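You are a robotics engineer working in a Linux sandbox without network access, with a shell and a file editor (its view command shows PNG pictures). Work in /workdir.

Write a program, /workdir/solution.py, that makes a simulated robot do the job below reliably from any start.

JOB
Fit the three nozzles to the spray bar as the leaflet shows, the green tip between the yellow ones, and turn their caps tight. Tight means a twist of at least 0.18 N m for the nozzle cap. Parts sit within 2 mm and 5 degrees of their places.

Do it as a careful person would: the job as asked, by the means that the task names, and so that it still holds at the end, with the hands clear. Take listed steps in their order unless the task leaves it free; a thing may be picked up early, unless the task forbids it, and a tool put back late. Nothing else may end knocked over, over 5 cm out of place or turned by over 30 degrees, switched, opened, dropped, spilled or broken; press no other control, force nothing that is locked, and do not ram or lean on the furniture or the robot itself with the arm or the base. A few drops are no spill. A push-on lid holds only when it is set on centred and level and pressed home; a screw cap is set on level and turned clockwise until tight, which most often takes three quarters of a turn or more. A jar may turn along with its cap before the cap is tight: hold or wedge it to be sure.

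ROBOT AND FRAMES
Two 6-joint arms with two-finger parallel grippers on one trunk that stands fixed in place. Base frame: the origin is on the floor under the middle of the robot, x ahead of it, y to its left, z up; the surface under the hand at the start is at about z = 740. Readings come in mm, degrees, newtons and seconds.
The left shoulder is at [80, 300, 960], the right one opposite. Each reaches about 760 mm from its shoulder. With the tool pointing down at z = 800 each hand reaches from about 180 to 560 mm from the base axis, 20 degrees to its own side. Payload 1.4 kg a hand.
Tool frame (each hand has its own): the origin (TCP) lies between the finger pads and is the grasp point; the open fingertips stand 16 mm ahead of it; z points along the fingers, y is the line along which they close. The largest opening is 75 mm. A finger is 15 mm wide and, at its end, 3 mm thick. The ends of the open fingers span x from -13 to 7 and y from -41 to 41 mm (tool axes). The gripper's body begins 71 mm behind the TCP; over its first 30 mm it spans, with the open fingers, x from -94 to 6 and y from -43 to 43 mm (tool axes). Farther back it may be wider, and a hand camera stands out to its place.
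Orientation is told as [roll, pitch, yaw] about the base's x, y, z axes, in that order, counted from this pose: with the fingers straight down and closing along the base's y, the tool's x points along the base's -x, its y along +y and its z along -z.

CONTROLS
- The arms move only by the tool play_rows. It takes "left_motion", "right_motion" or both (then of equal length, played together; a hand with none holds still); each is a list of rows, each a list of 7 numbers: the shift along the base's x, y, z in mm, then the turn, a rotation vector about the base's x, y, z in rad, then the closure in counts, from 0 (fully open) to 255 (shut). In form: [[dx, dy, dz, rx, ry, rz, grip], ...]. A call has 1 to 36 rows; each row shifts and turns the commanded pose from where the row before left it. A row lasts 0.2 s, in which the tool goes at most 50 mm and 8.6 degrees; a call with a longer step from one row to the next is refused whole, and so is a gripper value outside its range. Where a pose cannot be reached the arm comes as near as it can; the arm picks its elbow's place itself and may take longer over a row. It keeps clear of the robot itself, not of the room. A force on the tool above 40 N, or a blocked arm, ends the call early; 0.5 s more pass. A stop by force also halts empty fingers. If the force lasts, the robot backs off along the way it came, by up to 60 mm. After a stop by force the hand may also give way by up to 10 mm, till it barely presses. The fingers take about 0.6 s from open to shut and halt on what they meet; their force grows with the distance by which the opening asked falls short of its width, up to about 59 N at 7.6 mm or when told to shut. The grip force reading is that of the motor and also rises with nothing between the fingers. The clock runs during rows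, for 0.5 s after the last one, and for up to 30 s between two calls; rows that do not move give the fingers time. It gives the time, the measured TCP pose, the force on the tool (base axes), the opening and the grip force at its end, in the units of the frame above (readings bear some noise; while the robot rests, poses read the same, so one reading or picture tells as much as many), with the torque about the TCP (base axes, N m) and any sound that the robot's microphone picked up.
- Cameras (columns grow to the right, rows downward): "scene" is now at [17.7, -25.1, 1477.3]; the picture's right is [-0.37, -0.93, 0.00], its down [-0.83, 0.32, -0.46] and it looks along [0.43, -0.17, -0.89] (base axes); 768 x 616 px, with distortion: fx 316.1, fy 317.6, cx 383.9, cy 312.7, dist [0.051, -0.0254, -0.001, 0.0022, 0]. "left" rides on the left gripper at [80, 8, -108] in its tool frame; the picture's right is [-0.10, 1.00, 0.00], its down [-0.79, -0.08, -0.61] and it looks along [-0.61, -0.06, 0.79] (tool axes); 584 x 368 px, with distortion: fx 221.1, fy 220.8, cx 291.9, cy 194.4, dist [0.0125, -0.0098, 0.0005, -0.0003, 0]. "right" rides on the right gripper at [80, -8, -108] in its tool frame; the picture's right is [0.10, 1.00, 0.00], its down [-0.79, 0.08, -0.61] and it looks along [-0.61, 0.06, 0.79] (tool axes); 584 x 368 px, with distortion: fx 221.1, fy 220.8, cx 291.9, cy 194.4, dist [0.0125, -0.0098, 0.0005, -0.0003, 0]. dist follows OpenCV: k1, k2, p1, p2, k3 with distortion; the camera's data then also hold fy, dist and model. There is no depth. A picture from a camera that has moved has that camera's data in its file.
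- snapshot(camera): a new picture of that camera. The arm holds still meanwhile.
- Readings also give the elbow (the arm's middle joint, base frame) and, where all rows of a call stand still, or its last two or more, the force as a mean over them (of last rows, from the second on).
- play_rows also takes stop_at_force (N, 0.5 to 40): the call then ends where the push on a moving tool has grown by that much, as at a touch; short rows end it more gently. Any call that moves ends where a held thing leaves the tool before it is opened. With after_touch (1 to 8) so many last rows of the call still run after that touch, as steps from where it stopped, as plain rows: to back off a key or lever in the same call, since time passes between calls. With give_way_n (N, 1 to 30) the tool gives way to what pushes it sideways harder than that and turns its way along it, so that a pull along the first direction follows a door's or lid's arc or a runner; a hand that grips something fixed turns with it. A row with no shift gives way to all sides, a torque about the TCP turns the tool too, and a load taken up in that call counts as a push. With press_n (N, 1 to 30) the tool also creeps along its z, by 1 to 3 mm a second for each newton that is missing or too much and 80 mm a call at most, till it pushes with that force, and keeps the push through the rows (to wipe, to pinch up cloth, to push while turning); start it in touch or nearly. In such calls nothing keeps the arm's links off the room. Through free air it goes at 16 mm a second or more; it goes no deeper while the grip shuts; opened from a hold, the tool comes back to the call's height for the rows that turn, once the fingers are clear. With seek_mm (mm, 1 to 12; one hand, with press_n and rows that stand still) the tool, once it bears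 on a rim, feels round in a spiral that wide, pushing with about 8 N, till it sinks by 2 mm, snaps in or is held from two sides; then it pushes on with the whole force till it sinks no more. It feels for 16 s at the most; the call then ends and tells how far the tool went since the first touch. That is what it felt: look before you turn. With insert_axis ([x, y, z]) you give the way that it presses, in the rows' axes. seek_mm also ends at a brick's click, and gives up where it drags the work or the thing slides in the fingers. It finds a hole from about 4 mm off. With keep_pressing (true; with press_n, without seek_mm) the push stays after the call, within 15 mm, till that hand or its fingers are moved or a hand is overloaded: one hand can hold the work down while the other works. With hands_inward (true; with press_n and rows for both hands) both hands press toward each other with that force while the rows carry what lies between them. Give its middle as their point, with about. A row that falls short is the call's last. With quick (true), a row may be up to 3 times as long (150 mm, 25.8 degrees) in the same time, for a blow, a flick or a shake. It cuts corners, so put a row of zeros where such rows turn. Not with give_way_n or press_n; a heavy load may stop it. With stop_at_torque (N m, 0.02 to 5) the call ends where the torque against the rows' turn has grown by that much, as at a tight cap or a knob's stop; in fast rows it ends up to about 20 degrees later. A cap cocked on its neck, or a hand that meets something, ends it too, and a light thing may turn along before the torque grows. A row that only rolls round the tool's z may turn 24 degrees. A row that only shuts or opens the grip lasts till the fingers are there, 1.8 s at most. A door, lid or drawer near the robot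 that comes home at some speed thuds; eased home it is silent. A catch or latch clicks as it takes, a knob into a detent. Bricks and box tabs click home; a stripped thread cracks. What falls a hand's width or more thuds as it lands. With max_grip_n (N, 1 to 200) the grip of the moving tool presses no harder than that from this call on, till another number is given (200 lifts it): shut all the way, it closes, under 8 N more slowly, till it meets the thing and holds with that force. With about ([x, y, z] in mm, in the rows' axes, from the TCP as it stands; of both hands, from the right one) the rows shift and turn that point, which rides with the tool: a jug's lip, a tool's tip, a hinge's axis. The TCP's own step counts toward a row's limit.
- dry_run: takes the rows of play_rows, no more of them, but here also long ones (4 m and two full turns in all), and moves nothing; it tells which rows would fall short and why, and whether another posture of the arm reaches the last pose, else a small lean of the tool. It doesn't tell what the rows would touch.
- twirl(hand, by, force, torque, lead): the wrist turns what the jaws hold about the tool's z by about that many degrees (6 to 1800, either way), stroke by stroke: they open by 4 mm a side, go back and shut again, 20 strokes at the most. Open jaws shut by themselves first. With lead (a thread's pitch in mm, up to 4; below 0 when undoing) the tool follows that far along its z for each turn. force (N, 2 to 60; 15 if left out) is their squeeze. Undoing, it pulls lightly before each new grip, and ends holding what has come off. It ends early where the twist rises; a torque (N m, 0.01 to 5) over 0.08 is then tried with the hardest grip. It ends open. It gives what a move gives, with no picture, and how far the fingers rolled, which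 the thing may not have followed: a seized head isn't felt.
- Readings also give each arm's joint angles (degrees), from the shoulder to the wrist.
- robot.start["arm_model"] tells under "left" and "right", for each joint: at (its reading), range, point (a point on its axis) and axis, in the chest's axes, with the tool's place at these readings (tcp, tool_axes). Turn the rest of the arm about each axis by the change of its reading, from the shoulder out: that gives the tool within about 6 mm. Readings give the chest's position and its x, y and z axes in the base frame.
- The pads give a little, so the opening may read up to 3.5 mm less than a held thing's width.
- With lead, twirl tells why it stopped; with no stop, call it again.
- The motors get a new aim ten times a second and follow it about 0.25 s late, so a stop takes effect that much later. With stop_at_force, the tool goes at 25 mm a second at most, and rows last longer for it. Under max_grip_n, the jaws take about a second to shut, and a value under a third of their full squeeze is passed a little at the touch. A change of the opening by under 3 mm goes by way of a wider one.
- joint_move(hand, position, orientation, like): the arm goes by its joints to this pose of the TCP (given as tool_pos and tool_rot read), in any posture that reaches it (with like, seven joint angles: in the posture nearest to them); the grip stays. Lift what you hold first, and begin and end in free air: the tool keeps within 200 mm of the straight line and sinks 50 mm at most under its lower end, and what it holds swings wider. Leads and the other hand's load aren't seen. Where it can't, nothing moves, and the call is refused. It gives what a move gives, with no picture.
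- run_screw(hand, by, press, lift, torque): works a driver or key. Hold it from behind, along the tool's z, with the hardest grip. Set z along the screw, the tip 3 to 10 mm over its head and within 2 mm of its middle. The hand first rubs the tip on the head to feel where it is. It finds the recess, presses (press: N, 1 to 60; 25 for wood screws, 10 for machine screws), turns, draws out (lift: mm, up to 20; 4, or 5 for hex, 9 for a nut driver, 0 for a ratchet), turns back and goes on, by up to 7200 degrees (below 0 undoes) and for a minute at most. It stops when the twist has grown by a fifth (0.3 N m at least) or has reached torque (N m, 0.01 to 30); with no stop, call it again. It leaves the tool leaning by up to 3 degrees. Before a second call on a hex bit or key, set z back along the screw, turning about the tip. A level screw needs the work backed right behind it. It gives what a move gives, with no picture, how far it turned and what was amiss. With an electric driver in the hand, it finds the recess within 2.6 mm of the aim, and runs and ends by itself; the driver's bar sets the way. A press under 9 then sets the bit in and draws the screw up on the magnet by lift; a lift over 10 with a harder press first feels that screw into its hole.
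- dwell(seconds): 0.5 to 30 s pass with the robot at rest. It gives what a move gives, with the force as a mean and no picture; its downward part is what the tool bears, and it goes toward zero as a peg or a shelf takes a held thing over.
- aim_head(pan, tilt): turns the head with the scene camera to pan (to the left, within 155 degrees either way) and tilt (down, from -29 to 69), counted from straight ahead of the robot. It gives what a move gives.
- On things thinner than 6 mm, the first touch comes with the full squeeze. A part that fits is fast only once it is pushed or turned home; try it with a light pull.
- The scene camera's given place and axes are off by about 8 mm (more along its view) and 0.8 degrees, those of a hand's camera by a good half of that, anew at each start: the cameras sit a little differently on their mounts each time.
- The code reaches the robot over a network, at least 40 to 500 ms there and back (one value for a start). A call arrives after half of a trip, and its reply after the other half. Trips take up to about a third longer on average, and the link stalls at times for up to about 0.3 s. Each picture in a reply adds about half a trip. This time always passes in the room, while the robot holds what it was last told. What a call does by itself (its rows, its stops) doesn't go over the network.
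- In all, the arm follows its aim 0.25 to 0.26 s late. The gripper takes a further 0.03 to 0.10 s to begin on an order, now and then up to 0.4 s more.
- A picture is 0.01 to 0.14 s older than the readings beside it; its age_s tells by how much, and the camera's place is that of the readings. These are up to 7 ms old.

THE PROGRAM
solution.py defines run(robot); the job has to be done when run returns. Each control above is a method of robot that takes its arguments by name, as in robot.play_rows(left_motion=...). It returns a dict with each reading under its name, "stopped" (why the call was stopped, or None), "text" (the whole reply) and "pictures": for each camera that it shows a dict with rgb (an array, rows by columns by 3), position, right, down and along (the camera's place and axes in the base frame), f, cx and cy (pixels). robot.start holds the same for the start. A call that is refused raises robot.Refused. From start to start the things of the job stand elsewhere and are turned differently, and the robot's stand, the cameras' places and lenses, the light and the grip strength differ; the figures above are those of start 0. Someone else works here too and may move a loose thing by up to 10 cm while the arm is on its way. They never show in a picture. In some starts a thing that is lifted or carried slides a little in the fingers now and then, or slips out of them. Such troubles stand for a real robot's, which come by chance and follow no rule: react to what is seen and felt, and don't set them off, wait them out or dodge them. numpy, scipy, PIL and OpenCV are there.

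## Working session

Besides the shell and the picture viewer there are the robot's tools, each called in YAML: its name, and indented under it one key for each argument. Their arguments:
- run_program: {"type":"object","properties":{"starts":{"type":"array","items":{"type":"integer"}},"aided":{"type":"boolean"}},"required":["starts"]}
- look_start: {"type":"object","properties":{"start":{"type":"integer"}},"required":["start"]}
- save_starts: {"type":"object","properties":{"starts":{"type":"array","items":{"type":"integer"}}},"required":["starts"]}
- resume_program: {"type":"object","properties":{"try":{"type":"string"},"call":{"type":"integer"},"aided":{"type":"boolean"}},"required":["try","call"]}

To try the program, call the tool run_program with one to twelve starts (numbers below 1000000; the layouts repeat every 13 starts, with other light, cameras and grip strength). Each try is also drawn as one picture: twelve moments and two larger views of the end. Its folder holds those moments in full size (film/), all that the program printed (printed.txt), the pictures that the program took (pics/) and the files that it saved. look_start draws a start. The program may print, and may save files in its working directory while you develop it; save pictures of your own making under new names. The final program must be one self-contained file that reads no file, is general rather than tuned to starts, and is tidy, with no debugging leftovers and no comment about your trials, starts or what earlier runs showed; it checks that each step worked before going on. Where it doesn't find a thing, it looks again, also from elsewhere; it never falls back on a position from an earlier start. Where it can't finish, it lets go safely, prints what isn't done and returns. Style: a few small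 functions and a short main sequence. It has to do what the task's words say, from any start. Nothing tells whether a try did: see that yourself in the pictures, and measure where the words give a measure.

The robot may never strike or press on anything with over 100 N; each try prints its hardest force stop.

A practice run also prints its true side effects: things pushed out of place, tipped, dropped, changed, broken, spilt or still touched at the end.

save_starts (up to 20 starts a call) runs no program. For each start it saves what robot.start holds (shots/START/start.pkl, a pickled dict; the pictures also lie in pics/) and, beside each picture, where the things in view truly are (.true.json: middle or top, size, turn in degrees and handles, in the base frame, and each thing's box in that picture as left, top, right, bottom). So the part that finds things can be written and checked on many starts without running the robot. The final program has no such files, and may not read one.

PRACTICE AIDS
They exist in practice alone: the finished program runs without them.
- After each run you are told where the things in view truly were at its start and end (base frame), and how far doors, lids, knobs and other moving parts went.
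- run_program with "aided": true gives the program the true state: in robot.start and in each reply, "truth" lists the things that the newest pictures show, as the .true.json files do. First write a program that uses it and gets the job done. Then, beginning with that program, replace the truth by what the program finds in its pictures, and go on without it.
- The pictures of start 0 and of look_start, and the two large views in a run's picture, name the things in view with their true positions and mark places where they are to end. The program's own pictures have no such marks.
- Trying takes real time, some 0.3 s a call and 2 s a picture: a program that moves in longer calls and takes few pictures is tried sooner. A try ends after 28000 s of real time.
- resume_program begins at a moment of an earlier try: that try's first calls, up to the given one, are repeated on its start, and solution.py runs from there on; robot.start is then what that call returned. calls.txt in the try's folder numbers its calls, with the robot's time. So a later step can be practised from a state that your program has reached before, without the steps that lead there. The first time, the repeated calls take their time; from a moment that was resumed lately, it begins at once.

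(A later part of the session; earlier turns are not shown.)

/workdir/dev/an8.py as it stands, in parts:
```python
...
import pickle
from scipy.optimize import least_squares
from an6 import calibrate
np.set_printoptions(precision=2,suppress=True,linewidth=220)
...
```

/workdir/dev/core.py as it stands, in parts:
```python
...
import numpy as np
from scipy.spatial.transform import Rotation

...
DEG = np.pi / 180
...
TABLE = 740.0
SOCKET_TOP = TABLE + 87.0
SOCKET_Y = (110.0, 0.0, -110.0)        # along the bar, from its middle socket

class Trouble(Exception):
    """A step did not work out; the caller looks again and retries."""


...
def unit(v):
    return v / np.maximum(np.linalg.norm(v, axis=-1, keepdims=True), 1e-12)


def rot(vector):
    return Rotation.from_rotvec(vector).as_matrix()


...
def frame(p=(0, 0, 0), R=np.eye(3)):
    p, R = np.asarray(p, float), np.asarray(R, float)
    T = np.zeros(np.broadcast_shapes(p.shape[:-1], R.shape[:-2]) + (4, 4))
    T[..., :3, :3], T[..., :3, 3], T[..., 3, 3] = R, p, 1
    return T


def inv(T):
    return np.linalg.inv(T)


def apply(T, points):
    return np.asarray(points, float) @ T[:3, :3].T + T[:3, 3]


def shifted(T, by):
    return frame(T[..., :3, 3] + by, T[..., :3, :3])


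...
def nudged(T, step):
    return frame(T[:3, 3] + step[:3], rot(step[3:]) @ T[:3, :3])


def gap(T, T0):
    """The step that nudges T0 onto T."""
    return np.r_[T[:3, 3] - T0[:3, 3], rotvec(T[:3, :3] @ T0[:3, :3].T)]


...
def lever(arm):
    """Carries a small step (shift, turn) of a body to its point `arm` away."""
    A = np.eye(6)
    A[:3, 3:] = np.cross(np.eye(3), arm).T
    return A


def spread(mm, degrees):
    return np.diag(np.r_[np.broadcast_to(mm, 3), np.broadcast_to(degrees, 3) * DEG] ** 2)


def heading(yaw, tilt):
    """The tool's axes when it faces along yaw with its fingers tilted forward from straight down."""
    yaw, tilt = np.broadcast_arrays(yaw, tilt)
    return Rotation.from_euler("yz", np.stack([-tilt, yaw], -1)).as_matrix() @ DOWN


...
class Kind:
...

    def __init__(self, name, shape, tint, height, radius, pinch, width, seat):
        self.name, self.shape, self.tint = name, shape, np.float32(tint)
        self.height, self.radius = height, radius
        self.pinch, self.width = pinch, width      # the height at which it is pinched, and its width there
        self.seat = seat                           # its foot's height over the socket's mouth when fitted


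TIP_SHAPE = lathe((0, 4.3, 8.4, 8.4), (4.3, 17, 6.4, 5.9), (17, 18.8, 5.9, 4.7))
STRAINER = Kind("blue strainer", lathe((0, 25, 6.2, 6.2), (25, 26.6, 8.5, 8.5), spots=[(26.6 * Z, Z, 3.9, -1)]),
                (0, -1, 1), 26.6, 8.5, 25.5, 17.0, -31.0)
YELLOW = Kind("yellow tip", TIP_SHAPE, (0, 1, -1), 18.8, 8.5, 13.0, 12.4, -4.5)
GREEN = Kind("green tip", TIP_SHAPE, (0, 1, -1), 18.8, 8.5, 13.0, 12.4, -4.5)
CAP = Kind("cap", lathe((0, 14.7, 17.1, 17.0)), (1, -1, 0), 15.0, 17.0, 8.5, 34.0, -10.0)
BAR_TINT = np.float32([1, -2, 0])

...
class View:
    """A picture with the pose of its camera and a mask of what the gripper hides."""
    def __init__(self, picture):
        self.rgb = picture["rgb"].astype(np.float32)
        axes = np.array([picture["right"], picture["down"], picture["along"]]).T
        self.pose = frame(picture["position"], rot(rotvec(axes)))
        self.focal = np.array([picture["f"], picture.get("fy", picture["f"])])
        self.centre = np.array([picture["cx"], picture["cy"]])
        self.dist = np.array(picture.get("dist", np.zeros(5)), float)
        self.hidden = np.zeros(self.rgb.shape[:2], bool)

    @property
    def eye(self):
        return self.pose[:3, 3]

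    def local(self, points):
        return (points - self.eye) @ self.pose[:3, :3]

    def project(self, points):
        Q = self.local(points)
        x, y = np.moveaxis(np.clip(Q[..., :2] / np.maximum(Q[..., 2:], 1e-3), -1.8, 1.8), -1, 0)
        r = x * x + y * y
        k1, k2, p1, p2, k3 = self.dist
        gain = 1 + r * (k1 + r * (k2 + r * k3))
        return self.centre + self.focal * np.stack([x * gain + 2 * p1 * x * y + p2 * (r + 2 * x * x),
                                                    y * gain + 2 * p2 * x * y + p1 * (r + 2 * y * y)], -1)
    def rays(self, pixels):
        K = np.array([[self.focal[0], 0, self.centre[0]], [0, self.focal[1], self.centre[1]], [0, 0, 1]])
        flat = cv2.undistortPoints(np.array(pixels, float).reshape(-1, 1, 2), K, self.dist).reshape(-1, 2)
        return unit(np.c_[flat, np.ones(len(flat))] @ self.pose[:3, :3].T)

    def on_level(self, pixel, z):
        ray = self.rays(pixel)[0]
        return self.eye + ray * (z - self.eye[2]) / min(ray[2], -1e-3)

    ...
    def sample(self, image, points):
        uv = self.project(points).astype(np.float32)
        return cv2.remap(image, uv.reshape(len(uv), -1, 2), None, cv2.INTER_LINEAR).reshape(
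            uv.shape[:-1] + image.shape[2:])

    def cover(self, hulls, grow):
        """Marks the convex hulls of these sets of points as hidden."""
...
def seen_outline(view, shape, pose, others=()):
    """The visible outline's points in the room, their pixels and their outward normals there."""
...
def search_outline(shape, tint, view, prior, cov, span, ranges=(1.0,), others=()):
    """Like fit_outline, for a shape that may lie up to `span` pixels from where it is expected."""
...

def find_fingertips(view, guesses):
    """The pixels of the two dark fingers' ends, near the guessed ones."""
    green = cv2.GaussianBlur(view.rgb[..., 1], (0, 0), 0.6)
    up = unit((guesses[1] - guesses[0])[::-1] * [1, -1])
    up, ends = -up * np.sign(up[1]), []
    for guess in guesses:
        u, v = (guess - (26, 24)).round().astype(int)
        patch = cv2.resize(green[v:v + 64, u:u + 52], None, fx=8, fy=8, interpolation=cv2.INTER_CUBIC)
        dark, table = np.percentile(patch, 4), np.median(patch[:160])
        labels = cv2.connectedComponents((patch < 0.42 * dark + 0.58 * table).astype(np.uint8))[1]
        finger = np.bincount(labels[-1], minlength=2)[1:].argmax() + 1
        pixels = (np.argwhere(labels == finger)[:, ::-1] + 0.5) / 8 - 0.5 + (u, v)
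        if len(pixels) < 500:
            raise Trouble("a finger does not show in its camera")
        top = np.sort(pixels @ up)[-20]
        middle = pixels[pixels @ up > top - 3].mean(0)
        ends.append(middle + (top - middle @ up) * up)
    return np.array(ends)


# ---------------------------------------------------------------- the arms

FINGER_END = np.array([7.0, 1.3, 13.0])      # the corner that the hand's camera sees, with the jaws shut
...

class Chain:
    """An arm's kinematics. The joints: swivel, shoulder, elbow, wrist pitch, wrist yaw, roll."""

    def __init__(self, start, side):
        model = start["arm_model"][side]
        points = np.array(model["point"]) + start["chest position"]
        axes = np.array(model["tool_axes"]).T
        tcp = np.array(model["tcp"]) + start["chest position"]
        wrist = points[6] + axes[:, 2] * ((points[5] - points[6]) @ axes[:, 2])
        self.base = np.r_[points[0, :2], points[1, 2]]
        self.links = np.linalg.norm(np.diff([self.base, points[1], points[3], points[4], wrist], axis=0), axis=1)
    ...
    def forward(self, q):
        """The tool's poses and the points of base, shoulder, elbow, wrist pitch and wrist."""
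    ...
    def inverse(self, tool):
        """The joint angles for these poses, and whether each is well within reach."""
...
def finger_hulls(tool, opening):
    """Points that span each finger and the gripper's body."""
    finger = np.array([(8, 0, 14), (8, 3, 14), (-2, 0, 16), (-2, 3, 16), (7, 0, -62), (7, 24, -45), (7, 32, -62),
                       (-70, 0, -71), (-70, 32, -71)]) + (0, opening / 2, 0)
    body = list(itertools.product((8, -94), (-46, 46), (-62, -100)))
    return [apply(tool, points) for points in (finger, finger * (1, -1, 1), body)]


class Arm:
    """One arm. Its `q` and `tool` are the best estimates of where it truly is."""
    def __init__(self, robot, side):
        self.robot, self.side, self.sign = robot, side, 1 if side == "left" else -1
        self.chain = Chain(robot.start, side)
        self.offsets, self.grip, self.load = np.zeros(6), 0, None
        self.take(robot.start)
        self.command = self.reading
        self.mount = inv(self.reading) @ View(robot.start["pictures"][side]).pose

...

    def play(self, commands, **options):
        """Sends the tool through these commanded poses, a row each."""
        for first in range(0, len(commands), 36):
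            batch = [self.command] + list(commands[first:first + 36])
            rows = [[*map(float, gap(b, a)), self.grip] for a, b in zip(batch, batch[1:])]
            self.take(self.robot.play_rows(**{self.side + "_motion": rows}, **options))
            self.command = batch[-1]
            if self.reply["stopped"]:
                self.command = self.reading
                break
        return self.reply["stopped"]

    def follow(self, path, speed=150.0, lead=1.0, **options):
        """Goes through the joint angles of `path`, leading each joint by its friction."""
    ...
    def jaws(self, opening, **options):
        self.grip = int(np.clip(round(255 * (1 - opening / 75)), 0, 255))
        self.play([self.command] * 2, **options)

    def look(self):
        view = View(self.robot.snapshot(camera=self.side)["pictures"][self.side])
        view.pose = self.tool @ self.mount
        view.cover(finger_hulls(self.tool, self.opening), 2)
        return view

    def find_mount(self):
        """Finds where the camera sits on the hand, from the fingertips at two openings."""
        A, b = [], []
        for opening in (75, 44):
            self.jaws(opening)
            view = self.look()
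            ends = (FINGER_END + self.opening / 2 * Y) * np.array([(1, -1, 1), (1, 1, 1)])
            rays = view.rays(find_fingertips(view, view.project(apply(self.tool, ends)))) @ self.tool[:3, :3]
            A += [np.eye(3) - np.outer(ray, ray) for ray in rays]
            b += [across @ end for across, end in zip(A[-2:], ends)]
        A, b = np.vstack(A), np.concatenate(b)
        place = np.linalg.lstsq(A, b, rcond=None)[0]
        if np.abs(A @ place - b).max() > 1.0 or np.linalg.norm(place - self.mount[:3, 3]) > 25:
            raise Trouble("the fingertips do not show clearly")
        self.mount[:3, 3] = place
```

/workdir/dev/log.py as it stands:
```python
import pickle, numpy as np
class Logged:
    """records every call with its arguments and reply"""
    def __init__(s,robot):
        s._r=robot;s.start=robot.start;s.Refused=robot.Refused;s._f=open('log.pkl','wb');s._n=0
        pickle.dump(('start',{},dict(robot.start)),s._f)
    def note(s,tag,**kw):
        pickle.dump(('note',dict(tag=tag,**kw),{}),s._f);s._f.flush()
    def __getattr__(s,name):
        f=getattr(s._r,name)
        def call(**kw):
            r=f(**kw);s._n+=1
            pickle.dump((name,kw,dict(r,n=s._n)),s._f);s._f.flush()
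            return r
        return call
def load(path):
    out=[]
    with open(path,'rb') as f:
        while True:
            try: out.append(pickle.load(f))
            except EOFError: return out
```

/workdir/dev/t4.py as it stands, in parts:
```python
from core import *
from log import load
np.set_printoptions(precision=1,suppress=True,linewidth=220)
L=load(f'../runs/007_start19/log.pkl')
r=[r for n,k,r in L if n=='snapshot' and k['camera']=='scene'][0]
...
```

```bash
cd /workdir/dev && python3 - <<'E'
s=open('core.py').read()
i=s.index('# ---------------------------------------------------------------- the arms')
head,arms=s[:i],s[i:]
head=head.replace('from scipy.spatial.transform import Rotation','from scipy.optimize import least_squares\nfrom scipy.spatial.transform import Rotation')
head=head.replace('''    def __init__(self, name, shape, tint, height, radius, pinch, width, seat):
        self.name, self.shape, self.tint = name, shape, np.float32(tint)
''','''    def __init__(self, name, shape, hue, tint, height, radius, pinch, width, seat):
        self.name, self.shape, self.tint = name, shape, np.float32(tint)
        self.hue = np.reshape(hue, (2, 2)).T       # the bounds of its redness and blueness
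''')
head=head.replace('''                (0, -1, 1), 26.6''','''                (-0.8, 0.6, 0.25, 9), (0, -1, 1), 26.6''')
head=head.replace('"yellow tip", TIP_SHAPE, ','"yellow tip", TIP_SHAPE, (0.25, 1.2, -9, -0.42), ').replace('"green tip", TIP_SHAPE, ','"green tip", TIP_SHAPE, (-9, 0, -9, -0.26), ').replace('17.0)), (1, -1, 0)','17.0)), (1.0, 9, -0.42, 0.6), (1, -1, 0)')
head=head.replace('BAR_TINT =','KINDS = (STRAINER, YELLOW, GREEN, CAP)\nBAR_TINT =')
head=head.replace('''        self.hidden = np.zeros(self.rgb.shape[:2], bool)
''','''        self.hidden = np.zeros(self.rgb.shape[:2], bool)
        self.table = np.zeros(3)

    def colours(self):
        """Each pixel's redness, blueness and brightness, counted from the table's."""
        red, green, blue = np.moveaxis(np.log(cv2.GaussianBlur(self.rgb, (0, 0), 0.8) + 10), -1, 0)
        return np.float32(np.dstack([red - green, blue - green, green]) - self.table)

    def blobs(self, kind):
        """The patches that have this kind's colour, as arrays of pixels, the largest first."""
        hue = self.colours()[..., :2]
        mask = ((hue > kind.hue[0]) & (hue < kind.hue[1])).all(-1) & ~self.hidden
        count, labels = cv2.connectedComponents(cv2.dilate(mask.astype(np.uint8), np.ones((3, 3), np.uint8)))
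        pixels, labels = np.argwhere(mask)[:, ::-1], labels[mask]
        return sorted((pixels[labels == k] for k in range(1, count)), key=len, reverse=True)
''')
a=head.index('def find_fingertips');head=head[:a]+'''def find_fingertips(view, guesses):
    """The pixels of the two dark fingers' ends near the guessed ones, or None if the table behind them is not bare."""
    green, colours = cv2.GaussianBlur(view.rgb[..., 1], (0, 0), 0.6), view.colours()
    up = unit((guesses[1] - guesses[0])[::-1] * [1, -1])
    up, ends = -up * np.sign(up[1]), []
    for guess in guesses:
        u, v = (guess - (34, 28)).round().astype(int)
        window = np.s_[v:v + 68, u:u + 68]
        patch = cv2.resize(green[window], None, fx=8, fy=8, interpolation=cv2.INTER_CUBIC)
        dark, table = np.percentile(patch, 4), np.median(patch[:160])
        labels = cv2.connectedComponents((patch < 0.42 * dark + 0.58 * table).astype(np.uint8))[1]
        finger = np.bincount(labels[-1], minlength=2)[1:].argmax() + 1
        pixels = (np.argwhere(labels == finger)[:, ::-1] + 0.5) / 8 - 0.5 + (u, v)
        if len(pixels) < 500 or patch.max() > 1.35 * table or np.abs(colours[window][..., 1]).max() > 0.35:
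            return None
        top = np.sort(pixels @ up)[-20]
        middle = pixels[pixels @ up > top - 3].mean(0)
        ends.append(middle + (top - middle @ up) * up)
    return np.array(ends)


'''
open('core.py','w').write(head.rstrip()+'\n')
arms='from core import *\n\n\n'+arms
a=arms.index('    def look(self):')
arms=arms[:a]+'''    def look(self):
        view = View(self.robot.snapshot(camera=self.side)["pictures"][self.side])
        view.pose, view.table = self.tool @ self.mount, self.table_colour
        view.cover(finger_hulls(self.tool, self.opening), 2)
        return view

    def find_mount(self):
        """Over bare table: learns the table's colour and, from the fingertips, where the camera sits on the hand."""
        A, b = [], []
        for opening in (75, 44):
            self.jaws(opening)
            view = self.look()
            self.table_colour = view.table = view.table + np.median(view.colours()[110:160, 200:390], (0, 1))
            ends = (FINGER_END + self.opening / 2 * Y) * np.array([(1, -1, 1), (1, 1, 1)])
            pixels = find_fingertips(view, view.project(apply(self.tool, ends)))
            if pixels is None:
                return False
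            A += [np.eye(3) - np.outer(ray, ray) for ray in view.rays(pixels) @ self.tool[:3, :3]]
            b += [across @ end for across, end in zip(A[-2:], ends)]
        A, b = np.vstack(A), np.concatenate(b)
        place = np.linalg.lstsq(A, b, rcond=None)[0]
        if np.abs(A @ place - b).max() > 0.5:
            return False
        self.mount[:3, 3] = place
        return True

    def body(self, q, opening=None):
        """The centres and radii of balls that stand for the hand, its load and the arm."""
        tool, joints = self.chain.forward(q)
        finger = FINGER + (0, (self.opening if opening is None else opening) / 2, 0, 0)
        balls = np.vstack([finger, finger * (1, -1, 1, 1), HAND] + ([self.load.balls()] if self.load else []))
        hand = np.einsum("...ij,nj->...ni", tool[..., :3, :3], balls[:, :3]) + tool[..., None, :3, 3]
        return np.concatenate([hand, LINKS[:, :5] @ joints], -2), np.r_[balls[:, 3], LINKS[:, 5]]

    def vantage(self, target, azimuth, elevation, distance, tilt, skew=0.0):
        """The tool's poses from which the camera looks down on a target."""
        R = heading(azimuth + skew, tilt)
        eye = target - heading(azimuth, np.pi / 2 - elevation)[..., 2] * np.asarray(distance)[..., None]
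        return frame(eye - R @ self.mount[:3, 3], R)
'''
arms=arms.replace('''        self.offsets, self.grip, self.load = np.zeros(6), 0, None
''','''        self.offsets, self.table_colour, self.grip, self.load = np.zeros(6), np.zeros(3), 0, None
''')
arms=arms.replace('''

class Chain:''','''

def beads(*rows):
    """Balls (x, y, z, radius) strung evenly from one to another: (first, last, count)."""
    return np.vstack([np.linspace(*row) for row in rows])


FINGER = beads(((6, 1.5, 13, 1.5), (-2, 1.5, 14.5, 1.5), 3), ((5, 2, 8, 2), (0, 7, -15, 7), 4),
               ((-7, 2, 8, 2), (-20, 7, -15, 7), 4), ((-3, 10, -28, 10), (-9, 16, -56, 16), 3),
               ((-28, 10, -28, 10), (-54, 16, -56, 16), 3))
HAND = beads(((-9, -28, -86, 17), (-9, 28, -86, 17), 3), ((-79, -28, -86, 17), (-79, 28, -86, 17), 3),
             ((-44, -15, -100, 34), (-44, 15, -100, 34), 2), ((-44, 0, -130, 38), (-44, 0, -166, 42), 2),
             ((10, 0, -125, 12), (60, 0, -120, 12), 3), ((88, 0, -118, 26), (88, 0, -118, 26), 1))
LINKS = beads(((0, 1, 0, 0, 0, 50), (0, 0, 1, 0, 0, 50), 5), ((0, 0, 0.8, 0.2, 0, 50), (0, 0, 0, 1, 0, 45), 5),
              ((0, 0, 0, 0.5, 0.5, 45), (0, 0, 0, 0, 1, 42), 2))      # weights of the joints' points, and a radius


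class Chain:''')
open('arms.py','w').write(arms)
E
cat > room.py <<'E'
from arms import *


# ---------------------------------------------------------------- the workplace

def grid(*axes):
    return [a.ravel() for a in np.meshgrid(*axes, indexing="ij")]


def flat(position, yaw=0.0):
    return frame(position, rot(yaw * Z))


def block(pose, centre, half, radius=0.0, axes=np.eye(3)):
    """A box whose edges along its z are rounded; with no width of its own it is a cylinder."""
    return inv(pose @ frame(centre, axes)), np.array(half, float), radius


def corners(solid):
    to_local, half, radius = solid
    return apply(inv(to_local), np.array(list(itertools.product((-1, 1), repeat=3))) * (half + (radius, radius, 0)))


def distance(solids, points):
    """How far each point lies outside the nearest solid."""
    nearest = points[..., 2] - TABLE
    for to_local, half, radius in solids:
        x, y, z = np.moveaxis(np.abs(apply(to_local, points)) - half, -1, 0)
        side = np.hypot(np.maximum(x, 0), np.maximum(y, 0)) + np.minimum(np.maximum(x, y), 0) - radius
        outside = np.hypot(np.maximum(side, 0), np.maximum(z, 0)) + np.minimum(np.maximum(side, z), 0)
        nearest = np.minimum(nearest, outside)
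    return nearest


def find_slab(view, merit, level, size, yaws, farthest):
    """The pose of the level rectangle that is best filled with merit and has none around it, and that contrast."""
    x, y = np.meshgrid(np.arange(230, 900, 3.0), np.arange(-720, 720, 3.0), indexing="ij")
    top = view.sample(np.float32(merit * ~view.hidden), np.dstack([x, y, level + 0 * x]))
    around, best = np.dstack(np.mgrid[-240:241:3, -240:241:3]), (0.0, None)
    for yaw in yaws:
        outside = (np.abs(around @ rot(yaw * Z)[:2, :2]) - np.array(size) / 2).max(-1)
        inner, border = np.clip(0.5 - outside / 3, 0, 1), np.clip(2.5 - np.abs(outside - 7.5) / 3, 0, 1)
        contrast = cv2.filter2D(top, -1, inner / inner.sum() - border / border.sum(), borderType=cv2.BORDER_CONSTANT)
        k = (contrast * (x < farthest)).argmax()
        if contrast.flat[k] > best[0]:
            best = contrast.flat[k], flat((x.flat[k], y.flat[k], level), yaw)
    return best


class Part:
    """A loose part. Its pose is that of its foot, and `cov` tells how well that is known."""

    def __init__(self, kind, pose, cov):
        self.kind, self.pose, self.cov = kind, pose, cov

    @property
    def centre(self):
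        return apply(self.pose, self.kind.height / 2 * Z)

    def solid(self):
        return block(self.pose, self.kind.height / 2 * Z, (0, 0, self.kind.height / 2), self.kind.radius)

    def balls(self):
        radius = min(self.kind.radius, self.kind.height / 2)
        heights = np.outer((radius, self.kind.height - radius), Z)
        ring = (self.kind.radius - radius) * np.array([X, Y, -X, -Y])
        centres = apply(self.pose, np.unique((heights[:, None] + ring).reshape(-1, 3), axis=0))
        return np.c_[centres, np.full(len(centres), radius)]


class Room:
    """What stands on the table, and free ways for the arms between it."""

    def __init__(self, robot):
        self.robot, self.arms = robot, [Arm(robot, "left"), Arm(robot, "right")]
        self.bar = self.leaflet = self.holder = None
        self.head_error = np.eye(4)
        self.parts, self.fitted = [], [[], [], []]

    def other(self, arm):
        return self.arms[arm is self.arms[0]]

    def socket(self, index):
        return self.bar @ frame(SOCKET_Y[index] * Y)

    def bar_shape(self):
        return bar_shape([not kinds for kinds in self.fitted])

    def fitted_solids(self):
        return [Part(kind, self.socket(k) @ frame(kind.seat * Z), None).solid()
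                for k, kinds in enumerate(self.fitted) for kind in kinds]

    def leaflet_solids(self):
        if self.leaflet is None:
            return []
        return [block(self.leaflet, (74, 0, 132), (3, 212, 153), 0, rot(29 * DEG * Y)),
                block(self.leaflet, (105, 0, 5), (95, 212, 5))]

    def solids(self, without=None):
        """The obstacles; `without` is the part that is being handled."""
        if self.bar is None:
            return []
        solids = [block(self.bar, (0, 18, -49), (0, 0, 232), 13, rot(np.pi / 2 * X))]
        for y in SOCKET_Y:
            solids += [block(self.bar, (0, y, -20), (0, 0, 20), 12.6), block(self.bar, (-8, y, -49), (17, 10, 16), 6)]
        for y in (168, -168):
            solids += [block(self.bar, (0, y, -59), (18, 11, 28)), block(self.bar, (0, y, -84), (48, 12, 3))]
        if self.holder is not None:
            on_it = without is not None and self.on_holder(without.centre)
            solids += [block(self.holder, (0, 0, -4), (60, 75, 5 if on_it else 14))]
        loose = [block(frame(part.centre), (0, 0, 0), (0, 0, 15), part.kind.radius + 4)
                 for part in self.parts if part is not without]
        return solids + loose + self.fitted_solids() + self.leaflet_solids()

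    def on_holder(self, point):
        return self.holder is not None and (np.abs(apply(inv(self.holder), point)[:2]) < (62, 77)).all()

    def clearance(self, arm, q, opening=None, without=None, other_at=None):
        """How far the arm stays from everything, the other arm included, at these joint angles."""
        points, radii = arm.body(q, opening)
        clear = (distance(self.solids(without), points) - radii).min(-1)
        other = self.other(arm)
        for centre, radius in zip(*other.body(other.q if other_at is None else other_at)):
            if radius > 5:
                clear = np.minimum(clear, (np.linalg.norm(points - centre, axis=-1) - radii).min(-1) - radius - 10)
        return clear

    def rate(self, arm, poses, **options):
        """The joint angles and clearances for these poses; out of reach counts as no clearance."""
        q, reached = arm.chain.inverse(poses)
        clear = np.full(reached.shape, -99.0)
        clear[reached] = self.clearance(arm, q[reached], **options)
        return q, clear

    def travel(self, arm, goal, without=None, speed=180.0):
        """Takes the tool to a pose by the shortest way that keeps clear of everything."""
        ends = arm.q, arm.chain.inverse(goal)[0]
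        detours = []
        for end in ends:
            tool = arm.chain.forward(end)[0]
            back = unit((arm.chain.base - tool[:3, 3]) * (1, 1, 0))
            up, away = grid((0, 30, 70, 130), (0, 60, 140))
            q, clear = self.rate(arm, shifted(tool, np.outer(up, Z) + np.outer(away, back)), without=without)
            detours.append([end] + list(q[clear > 10]))
        home = [[], [arm.chain.inverse(arm.home())[0]]]
        routes = [np.array([ends[0], a] + via + [b, ends[1]]) for a, b, via in itertools.product(*detours, home)]
        routes.sort(key=lambda route: np.linalg.norm(np.diff(route, axis=0), axis=1).sum())
        at_ends, best = self.clearance(arm, np.array(ends), without=without), (-np.inf, None)
        for route in routes:
            q = np.vstack([np.linspace(a, b, int(np.abs(b - a).max() / (1.5 * DEG)) + 2)
                           for a, b in zip(route, route[1:])])
            tcp = arm.chain.forward(q)[0][:, :3, 3]
            leeway = np.linalg.norm(tcp[:, None] - tcp[[0, -1]], axis=2) * 0.15 + at_ends - 3
            spare = (self.clearance(arm, q, without=without) - np.minimum(leeway.min(1), 25)).min()
            best = max(best, (spare, route), key=lambda pair: pair[0])
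            if spare >= 0:
                break
        if best[0] < -12:
            raise Trouble(f"the {arm.side} arm has no free way")
        if arm.follow(best[1][1:], speed):
            raise Trouble(f"the {arm.side} arm was stopped: {arm.reply['stopped']}")

    def park(self):
        for arm in sorted(self.arms, key=lambda arm: arm.tool[0, 3]):
            if np.linalg.norm(gap(arm.tool, arm.home())[:3]) > 40:
                self.travel(arm, arm.home())

    def overview(self, pan=0.0):
        """A picture from the head, with all that lies beyond the table's edges hidden."""
        self.robot.aim_head(pan=pan, tilt=55)
        view = View(self.robot.snapshot(camera="scene")["pictures"]["scene"])
        view.pose = self.head_error @ view.pose
        x, y = grid(np.arange(260, 600, 10), np.arange(-400, 400, 10))
        view.table = np.median(view.sample(view.colours(), np.c_[x, y, TABLE + 0 * x]), 0)
        bare = np.uint8((np.abs(view.colours()) < (0.17, 0.12, 0.5)).all(-1))
        labels = cv2.connectedComponents(cv2.erode(bare, np.ones((3, 3), np.uint8)))[1]
        table = np.argwhere(labels == np.bincount(labels.ravel(), minlength=2)[1:].argmax() + 1)[:, ::-1]
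        view.hidden = cv2.fillConvexPoly(np.zeros_like(bare), cv2.convexHull(table.astype(np.int32)), 1) == 0
        return view

    def find_fixtures(self, view):
        """Finds the bar and the leaflet in an overview."""
        red, _, bright = np.moveaxis(view.colours(), -1, 0)
        yaws = np.arange(-30, 31, 1.5) * DEG
        contrast, pipe = find_slab(view, np.clip(-bright, -0.1, 0.6), SOCKET_TOP - 49, (24, 430), yaws, 750)
        if contrast < 0.15:
            return False
        fit = search_outline(self.bar_shape(), BAR_TINT, view, shifted(pipe, 49 * Z),
                             spread((20, 20, 0.01), (0.01, 0.01, 3)), 8)
        if fit.share < 0.25:
            return False
        self.bar = fit.pose
        contrast, foot = find_slab(view, (red > 0.25) & (bright > 0.1), TABLE, (30, 420), yaws, 800)
        self.leaflet = foot @ frame(-15 * X) if contrast > 0.15 else None
        return True

    def spot_parts(self, view):
        """The loose parts that a view shows, roughly placed."""
        barb = block(self.bar, (0, 232, -49), (7, 22, 7))
        view.cover([corners(solid) for solid in self.leaflet_solids() + self.fitted_solids() + [barb]], 2)
        parts = []
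        for kind in KINDS:
            for pixels in view.blobs(kind):
                centre = view.on_level(pixels.mean(0), TABLE + kind.height / 2 + 2)
                area = len(pixels) * (view.local(centre)[2] / view.focal[0]) ** 2
                apart = all(part.kind is not kind or np.linalg.norm(part.centre - centre) > 22 for part in parts)
                if 200 < centre[0] < 760 and 25 < area < 12 * kind.radius * kind.height and apart:
                    parts.append(Part(kind, frame(centre - kind.height / 2 * Z), spread((9, 9, 5), 0.5)))
        return parts

    def survey(self, pan=0.0):
        """Takes the arms out of the way and notes where the loose things are now."""
        self.park()
        view = self.overview(pan)
        self.parts = self.spot_parts(view)
        red, _, bright = np.moveaxis(view.colours(), -1, 0)
        contrast, holder = find_slab(view, (red > 0.25) & (bright > 0.2), TABLE + 8, (120, 150),
                                     np.arange(-90, 90, 3) * DEG, 740)
        self.holder = holder if contrast > 0.35 else None

    def sight_bar(self, view, others=(), doubt=1.0):
        """Where the bar seems to be in a hand's view."""
        for solid in self.fitted_solids():
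            view.cover([corners(solid)], 1) if False else None
        cov = spread(12 * doubt, 2.5 * doubt)
        return search_outline(self.bar_shape(), BAR_TINT, view, self.bar, cov, int(12 * doubt), others=others)

    def lookouts(self, arm, count):
        """Poses, as unlike as may be, from which an arm's camera sees the bar."""
        index, turn, elevation, far = grid(range(3), np.array([-35, 0, 35]) * DEG, np.array([28, 45, 62]) * DEG,
                                           (210, 290))
        target = np.array([apply(self.socket(k), -30 * Z) for k in index])
        bearing = np.arctan2(*(target - arm.chain.base).T[1::-1])
        q, clear = self.rate(arm, arm.vantage(target, bearing + turn, elevation, far, 76 * DEG - elevation))
        q = q[clear > 45]
        chosen = [q[np.linalg.norm(q - q.mean(0), axis=1).argmin()]]
        while len(chosen) < count:
            chosen.append(q[np.linalg.norm(q[:, None] - chosen, axis=2).min(1).argmax()])
        return arm.chain.forward(np.array(chosen))[0]

    def adjust(self, sightings, seen_from_head):
        """Finds the joints' offsets and the bar's place that explain all sightings of the bar."""
        def misfit(x):
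            self.bar = nudged(seen_from_head, np.r_[x[12:14], 0, 0, 0, x[14]])
            for arm, offsets in zip(self.arms, np.split(x[:12], 2)):
                arm.offsets = offsets
            return np.concatenate([x / scale] + [whiten @ gap(arm.chain.forward(q + arm.offsets)[0] @ bar, self.bar)
                                                 for arm, q, bar, whiten in sightings])

        scale = np.r_[np.tile([1, 1.5, 1.5, 3, 3, 3], 2) * DEG, 8, 8, 0.7 * DEG]
        start = np.r_[self.arms[0].offsets, self.arms[1].offsets, gap(self.bar, seen_from_head)[[0, 1, 5]]]
        return misfit(least_squares(misfit, start, x_scale=scale, loss="soft_l1", f_scale=1.5).x)[15:]

    def calibrate(self):
        """Brings both arms and the head into one frame with the bar."""
        seen_from_head, sightings = self.bar, []
        for arm in self.arms:
            for y in (330, 230, 430, 130):
                self.travel(arm, frame((235, y * arm.sign, 850), heading(0, -12 * DEG)))
                if arm.find_mount():
                    break
            else:
                raise Trouble(f"the {arm.side} camera does not show its fingertips")
            count = 0
            for pose in self.lookouts(arm, 8):
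                self.travel(arm, pose)
                fit = self.sight_bar(arm.look(), doubt=(4.0, 2.5, 1.5)[min(count, 2)])
                if fit.share > 0.5 and fit.met > 80:
                    A, count = lever(fit.pose[:3, 3] - arm.tool[:3, 3]), count + 1
                    whiten = np.linalg.inv(np.linalg.cholesky(fit.cov + A @ spread(1.0, 0.35) @ A.T))
                    sightings.append((arm, arm.q - arm.offsets, inv(arm.tool) @ fit.pose, whiten))
                    self.adjust(sightings, seen_from_head)
                log("sight", arm.side, fit.share, fit.met, gap(fit.pose, self.bar), arm.offsets / DEG)
            if count < 4:
                raise Trouble(f"the {arm.side} camera does not find the bar")
            self.travel(arm, arm.home())
        log("misfit", self.adjust(sightings, seen_from_head).reshape(-1, 6).std(0), self.bar[:3, 3])
        self.head_error = self.bar @ inv(seen_from_head)
        self.leaflet = None if self.leaflet is None else self.head_error @ self.leaflet
E
python3 - <<'E'
s=open('/workdir/dev/arms.py').read()
s=s.replace('''    def play(self, commands''','''    def home(self):
        return frame((250, 480 * self.sign, 990), heading(40 * DEG * self.sign, 0))

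    def play(self, commands''')
open('/workdir/dev/arms.py','w').write(s)
s=open('/workdir/dev/core.py').read()
s=s.replace('''class Trouble''','''def log(*things):
    with np.printoptions(precision=2, suppress=True, linewidth=250):
        print(*[round(float(t), 2) if isinstance(t, (float, np.floating)) else t for t in things], file=LOGFILE, flush=True)


LOGFILE = open("dev.txt", "w")


class Trouble''',1)
open('/workdir/dev/core.py','w').write(s)
E
cat > t5.py <<'E'
from room import *
from log import load
import time
np.set_printoptions(precision=1,suppress=True,linewidth=220)
KN={'blue strainer':STRAINER,'yellow nozzle tip':YELLOW,'green nozzle tip':GREEN,'nozzle cap':CAP}
ims=[]
for st in range(13,25):
    L=load(f'../runs/007_start{st}/log.pkl')
    r=[r for n,k,r in L if n=='snapshot' and k['camera']=='scene'][0]
    class R:
        start=L[0][2]
        def aim_head(**k):pass
        def snapshot(**k):return r
    room=Room(R);room.park=lambda:None;t0=time.time()
    v=room.overview();ok=room.find_fixtures(v);room.survey()
    e=[];P=list(room.parts)
    for th in r['truth']:
        if th['name'] in KN:
            c=[p for p in P if p.kind is KN[th['name']] and np.linalg.norm(p.centre-th['centre'])<40]
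            if c:p=min(c,key=lambda p:np.linalg.norm(p.centre-th['centre']));P.remove(p);e.append((p.centre-th['centre'])[:2])
            else:print('  missed',th)
        elif 'holder' in th['name']:hh=(room.holder[:2,3]-th['centre'][:2],round(np.degrees(np.arctan2(room.holder[1,0],room.holder[0,0]))-th['yaw']-90))
    print(st,ok,room.bar[:2,3],np.degrees(room.bar[1,0]).round(1),len(e),np.mean(e,0),np.abs(e-np.mean(e,0)).max(0),hh,[(p.kind.name,p.centre) for p in P],round(time.time()-t0,1))
    im=v.rgb.astype(np.uint8).copy();im[v.hidden]//=2
    for s in room.solids():cv2.polylines(im,[cv2.convexHull(v.project(corners(s)).round().astype(np.int32))],True,(255,0,255))
    ims.append(im[130:450,110:660])
cv2.imwrite('../z.png',np.vstack([np.hstack(ims[i:i+3]) for i in range(0,12,3)])[...,::-1])
E
python3 t5.py
```

```text
Traceback (most recent call last):
  File "/workdir/dev/t5.py", line 23, in <module>
    print(st,ok,room.bar[:2,3],np.degrees(room.bar[1,0]).round(1),len(e),np.mean(e,0),np.abs(e-np.mean(e,0)).max(0),hh,[(p.kind.name,p.centre) for p in P],round(time.time()-t0,1))
                                                                                                                    ^^
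NameError: name 'hh' is not defined. Did you mean: 'th'?
```

```bash
cd /workdir/dev && sed -i 's/    e=\[\];P=list/    hh=None;e=[];P=list/' t5.py && python3 t5.py
```

```text
13 True [ 489.4 -256.5] -1.7 9 [-24.5   7.5] [ 6.4 10.4] None [('yellow tip', array([529.3,  30. , 751.4]))] 1.9
14 True [ 513.7 -124.6] -0.4 9 [-1.1  5. ] [8.  3.2] (array([0., 7.]), -1) [('yellow tip', array([560.3, 136.6, 751.4]))] 1.8Traceback (most recent call last):
  File "/workdir/dev/t5.py", line 15, in <module>
    v=room.overview();ok=room.find_fixtures(v);room.survey()
                                               ~~~~~~~~~~~^^
  File "/workdir/dev/room.py", line 215, in survey
    self.parts = self.spot_parts(view)
                 ~~~~~~~~~~~~~~~^^^^^^
  File "/workdir/dev/room.py", line 199, in spot_parts
    barb = block(self.bar, (0, 232, -49), (7, 22, 7))
  File "/workdir/dev/room.py", line 16, in block
    return inv(pose @ frame(centre, axes)), np.array(half, float), radius
               ~~~~~^~~~~~~~~~~~~~~~~~~~~
ValueError: matmul: Input operand 0 does not have enough dimensions (has 0, gufunc core with signature (n?,k),(k,m?)->(n?,m?) requires 1)
```

```bash
cd /workdir/dev && cat > t6.py <<'E'
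from room import *
from log import load
np.set_printoptions(precision=1,suppress=True,linewidth=220)
ims=[]
for st in range(13,25):
    L=load(f'../runs/007_start{st}/log.pkl')
    r=[r for n,k,r in L if n=='snapshot' and k['camera']=='scene'][0]
    class R:
        start=L[0][2]
        def aim_head(**k):pass
        def snapshot(**k):return r
    room=Room(R);view=room.overview()
    red, _, bright = np.moveaxis(view.colours(), -1, 0)
    yaws = np.arange(-30, 31, 1.5) * DEG
    contrast, pipe = find_slab(view, np.clip(-bright, -0.1, 0.6), SOCKET_TOP - 49, (24, 430), yaws, 750)
    fit = search_outline(room.bar_shape(), BAR_TINT, view, shifted(pipe, 49 * Z),spread((20, 20, 0.01), (0.01, 0.01, 3)), 8)
    print(st,contrast,pipe[:3,3],fit.pose[:3,3],fit.share,fit.met)
    im=cv2.resize(view.rgb.astype(np.uint8),None,fx=2,fy=2,interpolation=cv2.INTER_CUBIC)
    for p in seen_outline(view,room.bar_shape(),fit.pose)[1]*2+.5:im[int(round(p[1])),int(round(p[0]))]=(255,0,0)
    c=(view.project(pipe[:3,3])*2).astype(int)
    ims.append(im[c[1]-70:c[1]+70,c[0]-250:c[0]+250])
cv2.imwrite('../z.png',np.vstack([np.hstack(ims[i:i+3]) for i in range(0,12,3)])[...,::-1])
E
python3 t6.py
```

```text
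13 0.16277005 [ 512. -246.  778.] [ 489.4 -256.5  827. ] 0.34048621432800497 126.32038551568985
14 0.164053 [ 536. -147.  778.] [ 513.7 -124.6  827. ] 0.3773236416016353 138.47777646780014
15 0.14750595 [557.   3. 778.] [554.3   5.6 827. ] 0.353593672559561 129.41528415679932
16 0.1689169 [ 566. -207.  778.] [ 565.4 -201.7  827. ] 0.32090342060896265 119.05516904592514
17 0.16227968 [530. -90. 778.] [530.1 -92.6 827. ] 0.6150005451664937 225.7052000761032
18 0.14738005 [518.  66. 778.] [537.6  64.6 827. ] 0.4076029472053051 149.99788457155228
19 0.16904634 [545. -48. 778.] [542.6 -44.4 827. ] 0.3653007506678098 134.7959769964218
20 0.16070266 [ 545. -108.  778.] [ 543.4 -114.7  827. ] 0.307408599026481 113.43377304077148
21 0.15564726 [ 524. -216.  778.] [ 542.5 -212.7  827. ] 0.3743312264321953 139.25121623277664
22 0.17108186 [536. -57. 778.] [535.  -66.3 827. ] 0.2869791994223724 106.18230378627777
23 0.1595814 [542.  69. 778.] [540.2  69.5 827. ] 0.4347388494921767 159.98389661312103
24 0.16849574 [551.  99. 778.] [550.2  95.6 827. ] 0.837312526334592 308.96832221746445
```

View /workdir/z.png

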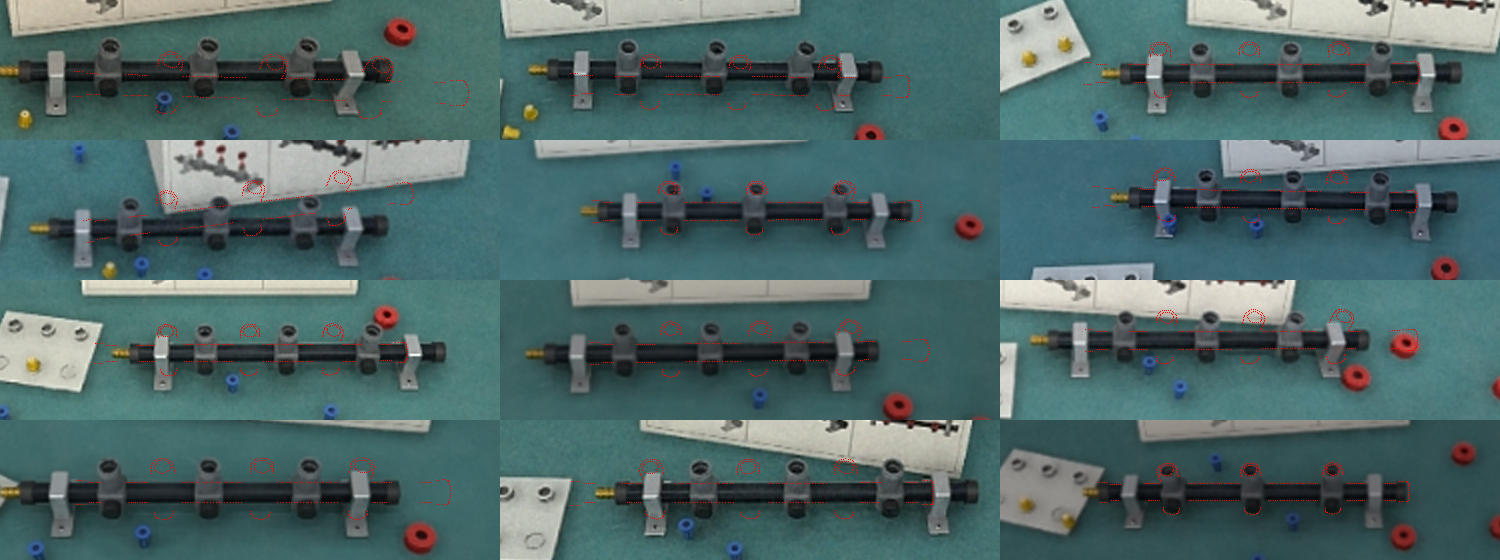

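```bash
cd /workdir/dev && sed -i 's/np.clip(-bright, -0.1, 0.6)/(red > 0.12) \& (bright < 0.1)/; s/(0.01, 0.01, 3)), 8)/(0.01, 0.01, 3)), 25)/; s/spread((20, 20, 0.01)/spread((40, 40, 0.01)/' t6.py room.py && sed -i 's/if fit.share < 0.25/if fit.share < 0.55/' room.py && python3 t6.py && python3 t5.py
```

```text
13 0.5104745 [ 515. -189.  778.] [ 512.2 -188.7  827. ] 0.7122600852961167 264.2484916448593
14 0.47645298 [539. -51. 778.] [536.5 -97.  827. ] 0.8825705170954469 325.6685208082199
15 0.46855006 [557.   0. 778.] [554.3 -45.8 827. ] 0.8648383016521867 319.99017161130905
16 0.39840266 [ 542. -114.  778.] [ 541.2 -157.   827. ] 0.8658055778783608 321.21386939287186
17 0.5264959 [530. -84. 778.] [530.2 -92.7 827. ] 0.6175275810408007 226.63262224197388
18 0.4837498 [539.  60. 778.] [536.4  11.  827. ] 0.878534996509552 325.05794870853424
19 0.46822792 [545. -48. 778.] [542.8 -95.2 827. ] 0.8789966712179391 323.4707750082016
20 0.47368976 [542.  -6. 778.] [542.5 -54.2 827. ] 0.8709001476350038 320.4912543296814
21 0.42682415 [ 542. -150.  778.] [ 542.5 -156.6  827. ] 0.7509645040465815 278.60783100128174
22 0.4882648 [536.  39. 778.] [534.9  -7.7 827. ] 0.8986301369863013 328.0
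23 0.45734188 [542.  69. 778.] [540.3  15.2 827. ] 0.8065395095367848 296.0
24 0.4825158 [554.  99. 778.] [550.2  95.7 827. ] 0.829162647892143 305.9610170722008
13 True [ 512.2 -188.7] 0.1 9 [-24.5   7.5] [ 6.4 10.4] None [] 1.8
14 True [536.5 -97. ] -0.6 9 [-1.1  5. ] [8.  3.2] (array([0., 7.]), -1) [] 1.8
15 True [554.3 -45.8] 0.1 9 [14.9  5.7] [6.4 6. ] None [] 1.8
16 True [ 541.2 -157. ] 0.7 9 [ 3.6 -9.9] [6.5 3.7] None [] 1.7
17 True [530.2 -92.7] -0.0 9 [-3.4  5.6] [ 5.8 20.9] None [] 1.6
18 True [536.4  11. ] -1.0 9 [-0.8 13.9] [9.9 1.7] (array([ 1., 16.]), 0) [] 1.7
19 True [542.8 -95.2] 0.2 9 [3.8 4.3] [6.3 4.9] None [] 1.8
20 True [542.5 -54.2] 0.8 9 [ 5.2 -8. ] [7.4 7.9] (array([  0., -10.]), 0) [] 1.7
21 True [ 542.5 -156.6] 0.0 9 [  6.8 -10.6] [ 4.8 15.7] None [] 1.7
22 True [534.9  -7.7] 0.1 9 [-3.6 -7.4] [5.4 6.2] (array([-4., -5.]), 1) [] 1.8
23 True [540.3  15.2] 0.4 9 [ 2.6 15.3] [6.  4.8] (array([-1., 15.]), 2) [] 1.7
24 True [550.2  95.7] 0.3 9 [13.7 -4.5] [6.1 8. ] (array([10., -8.]), 0) [] 1.7
```

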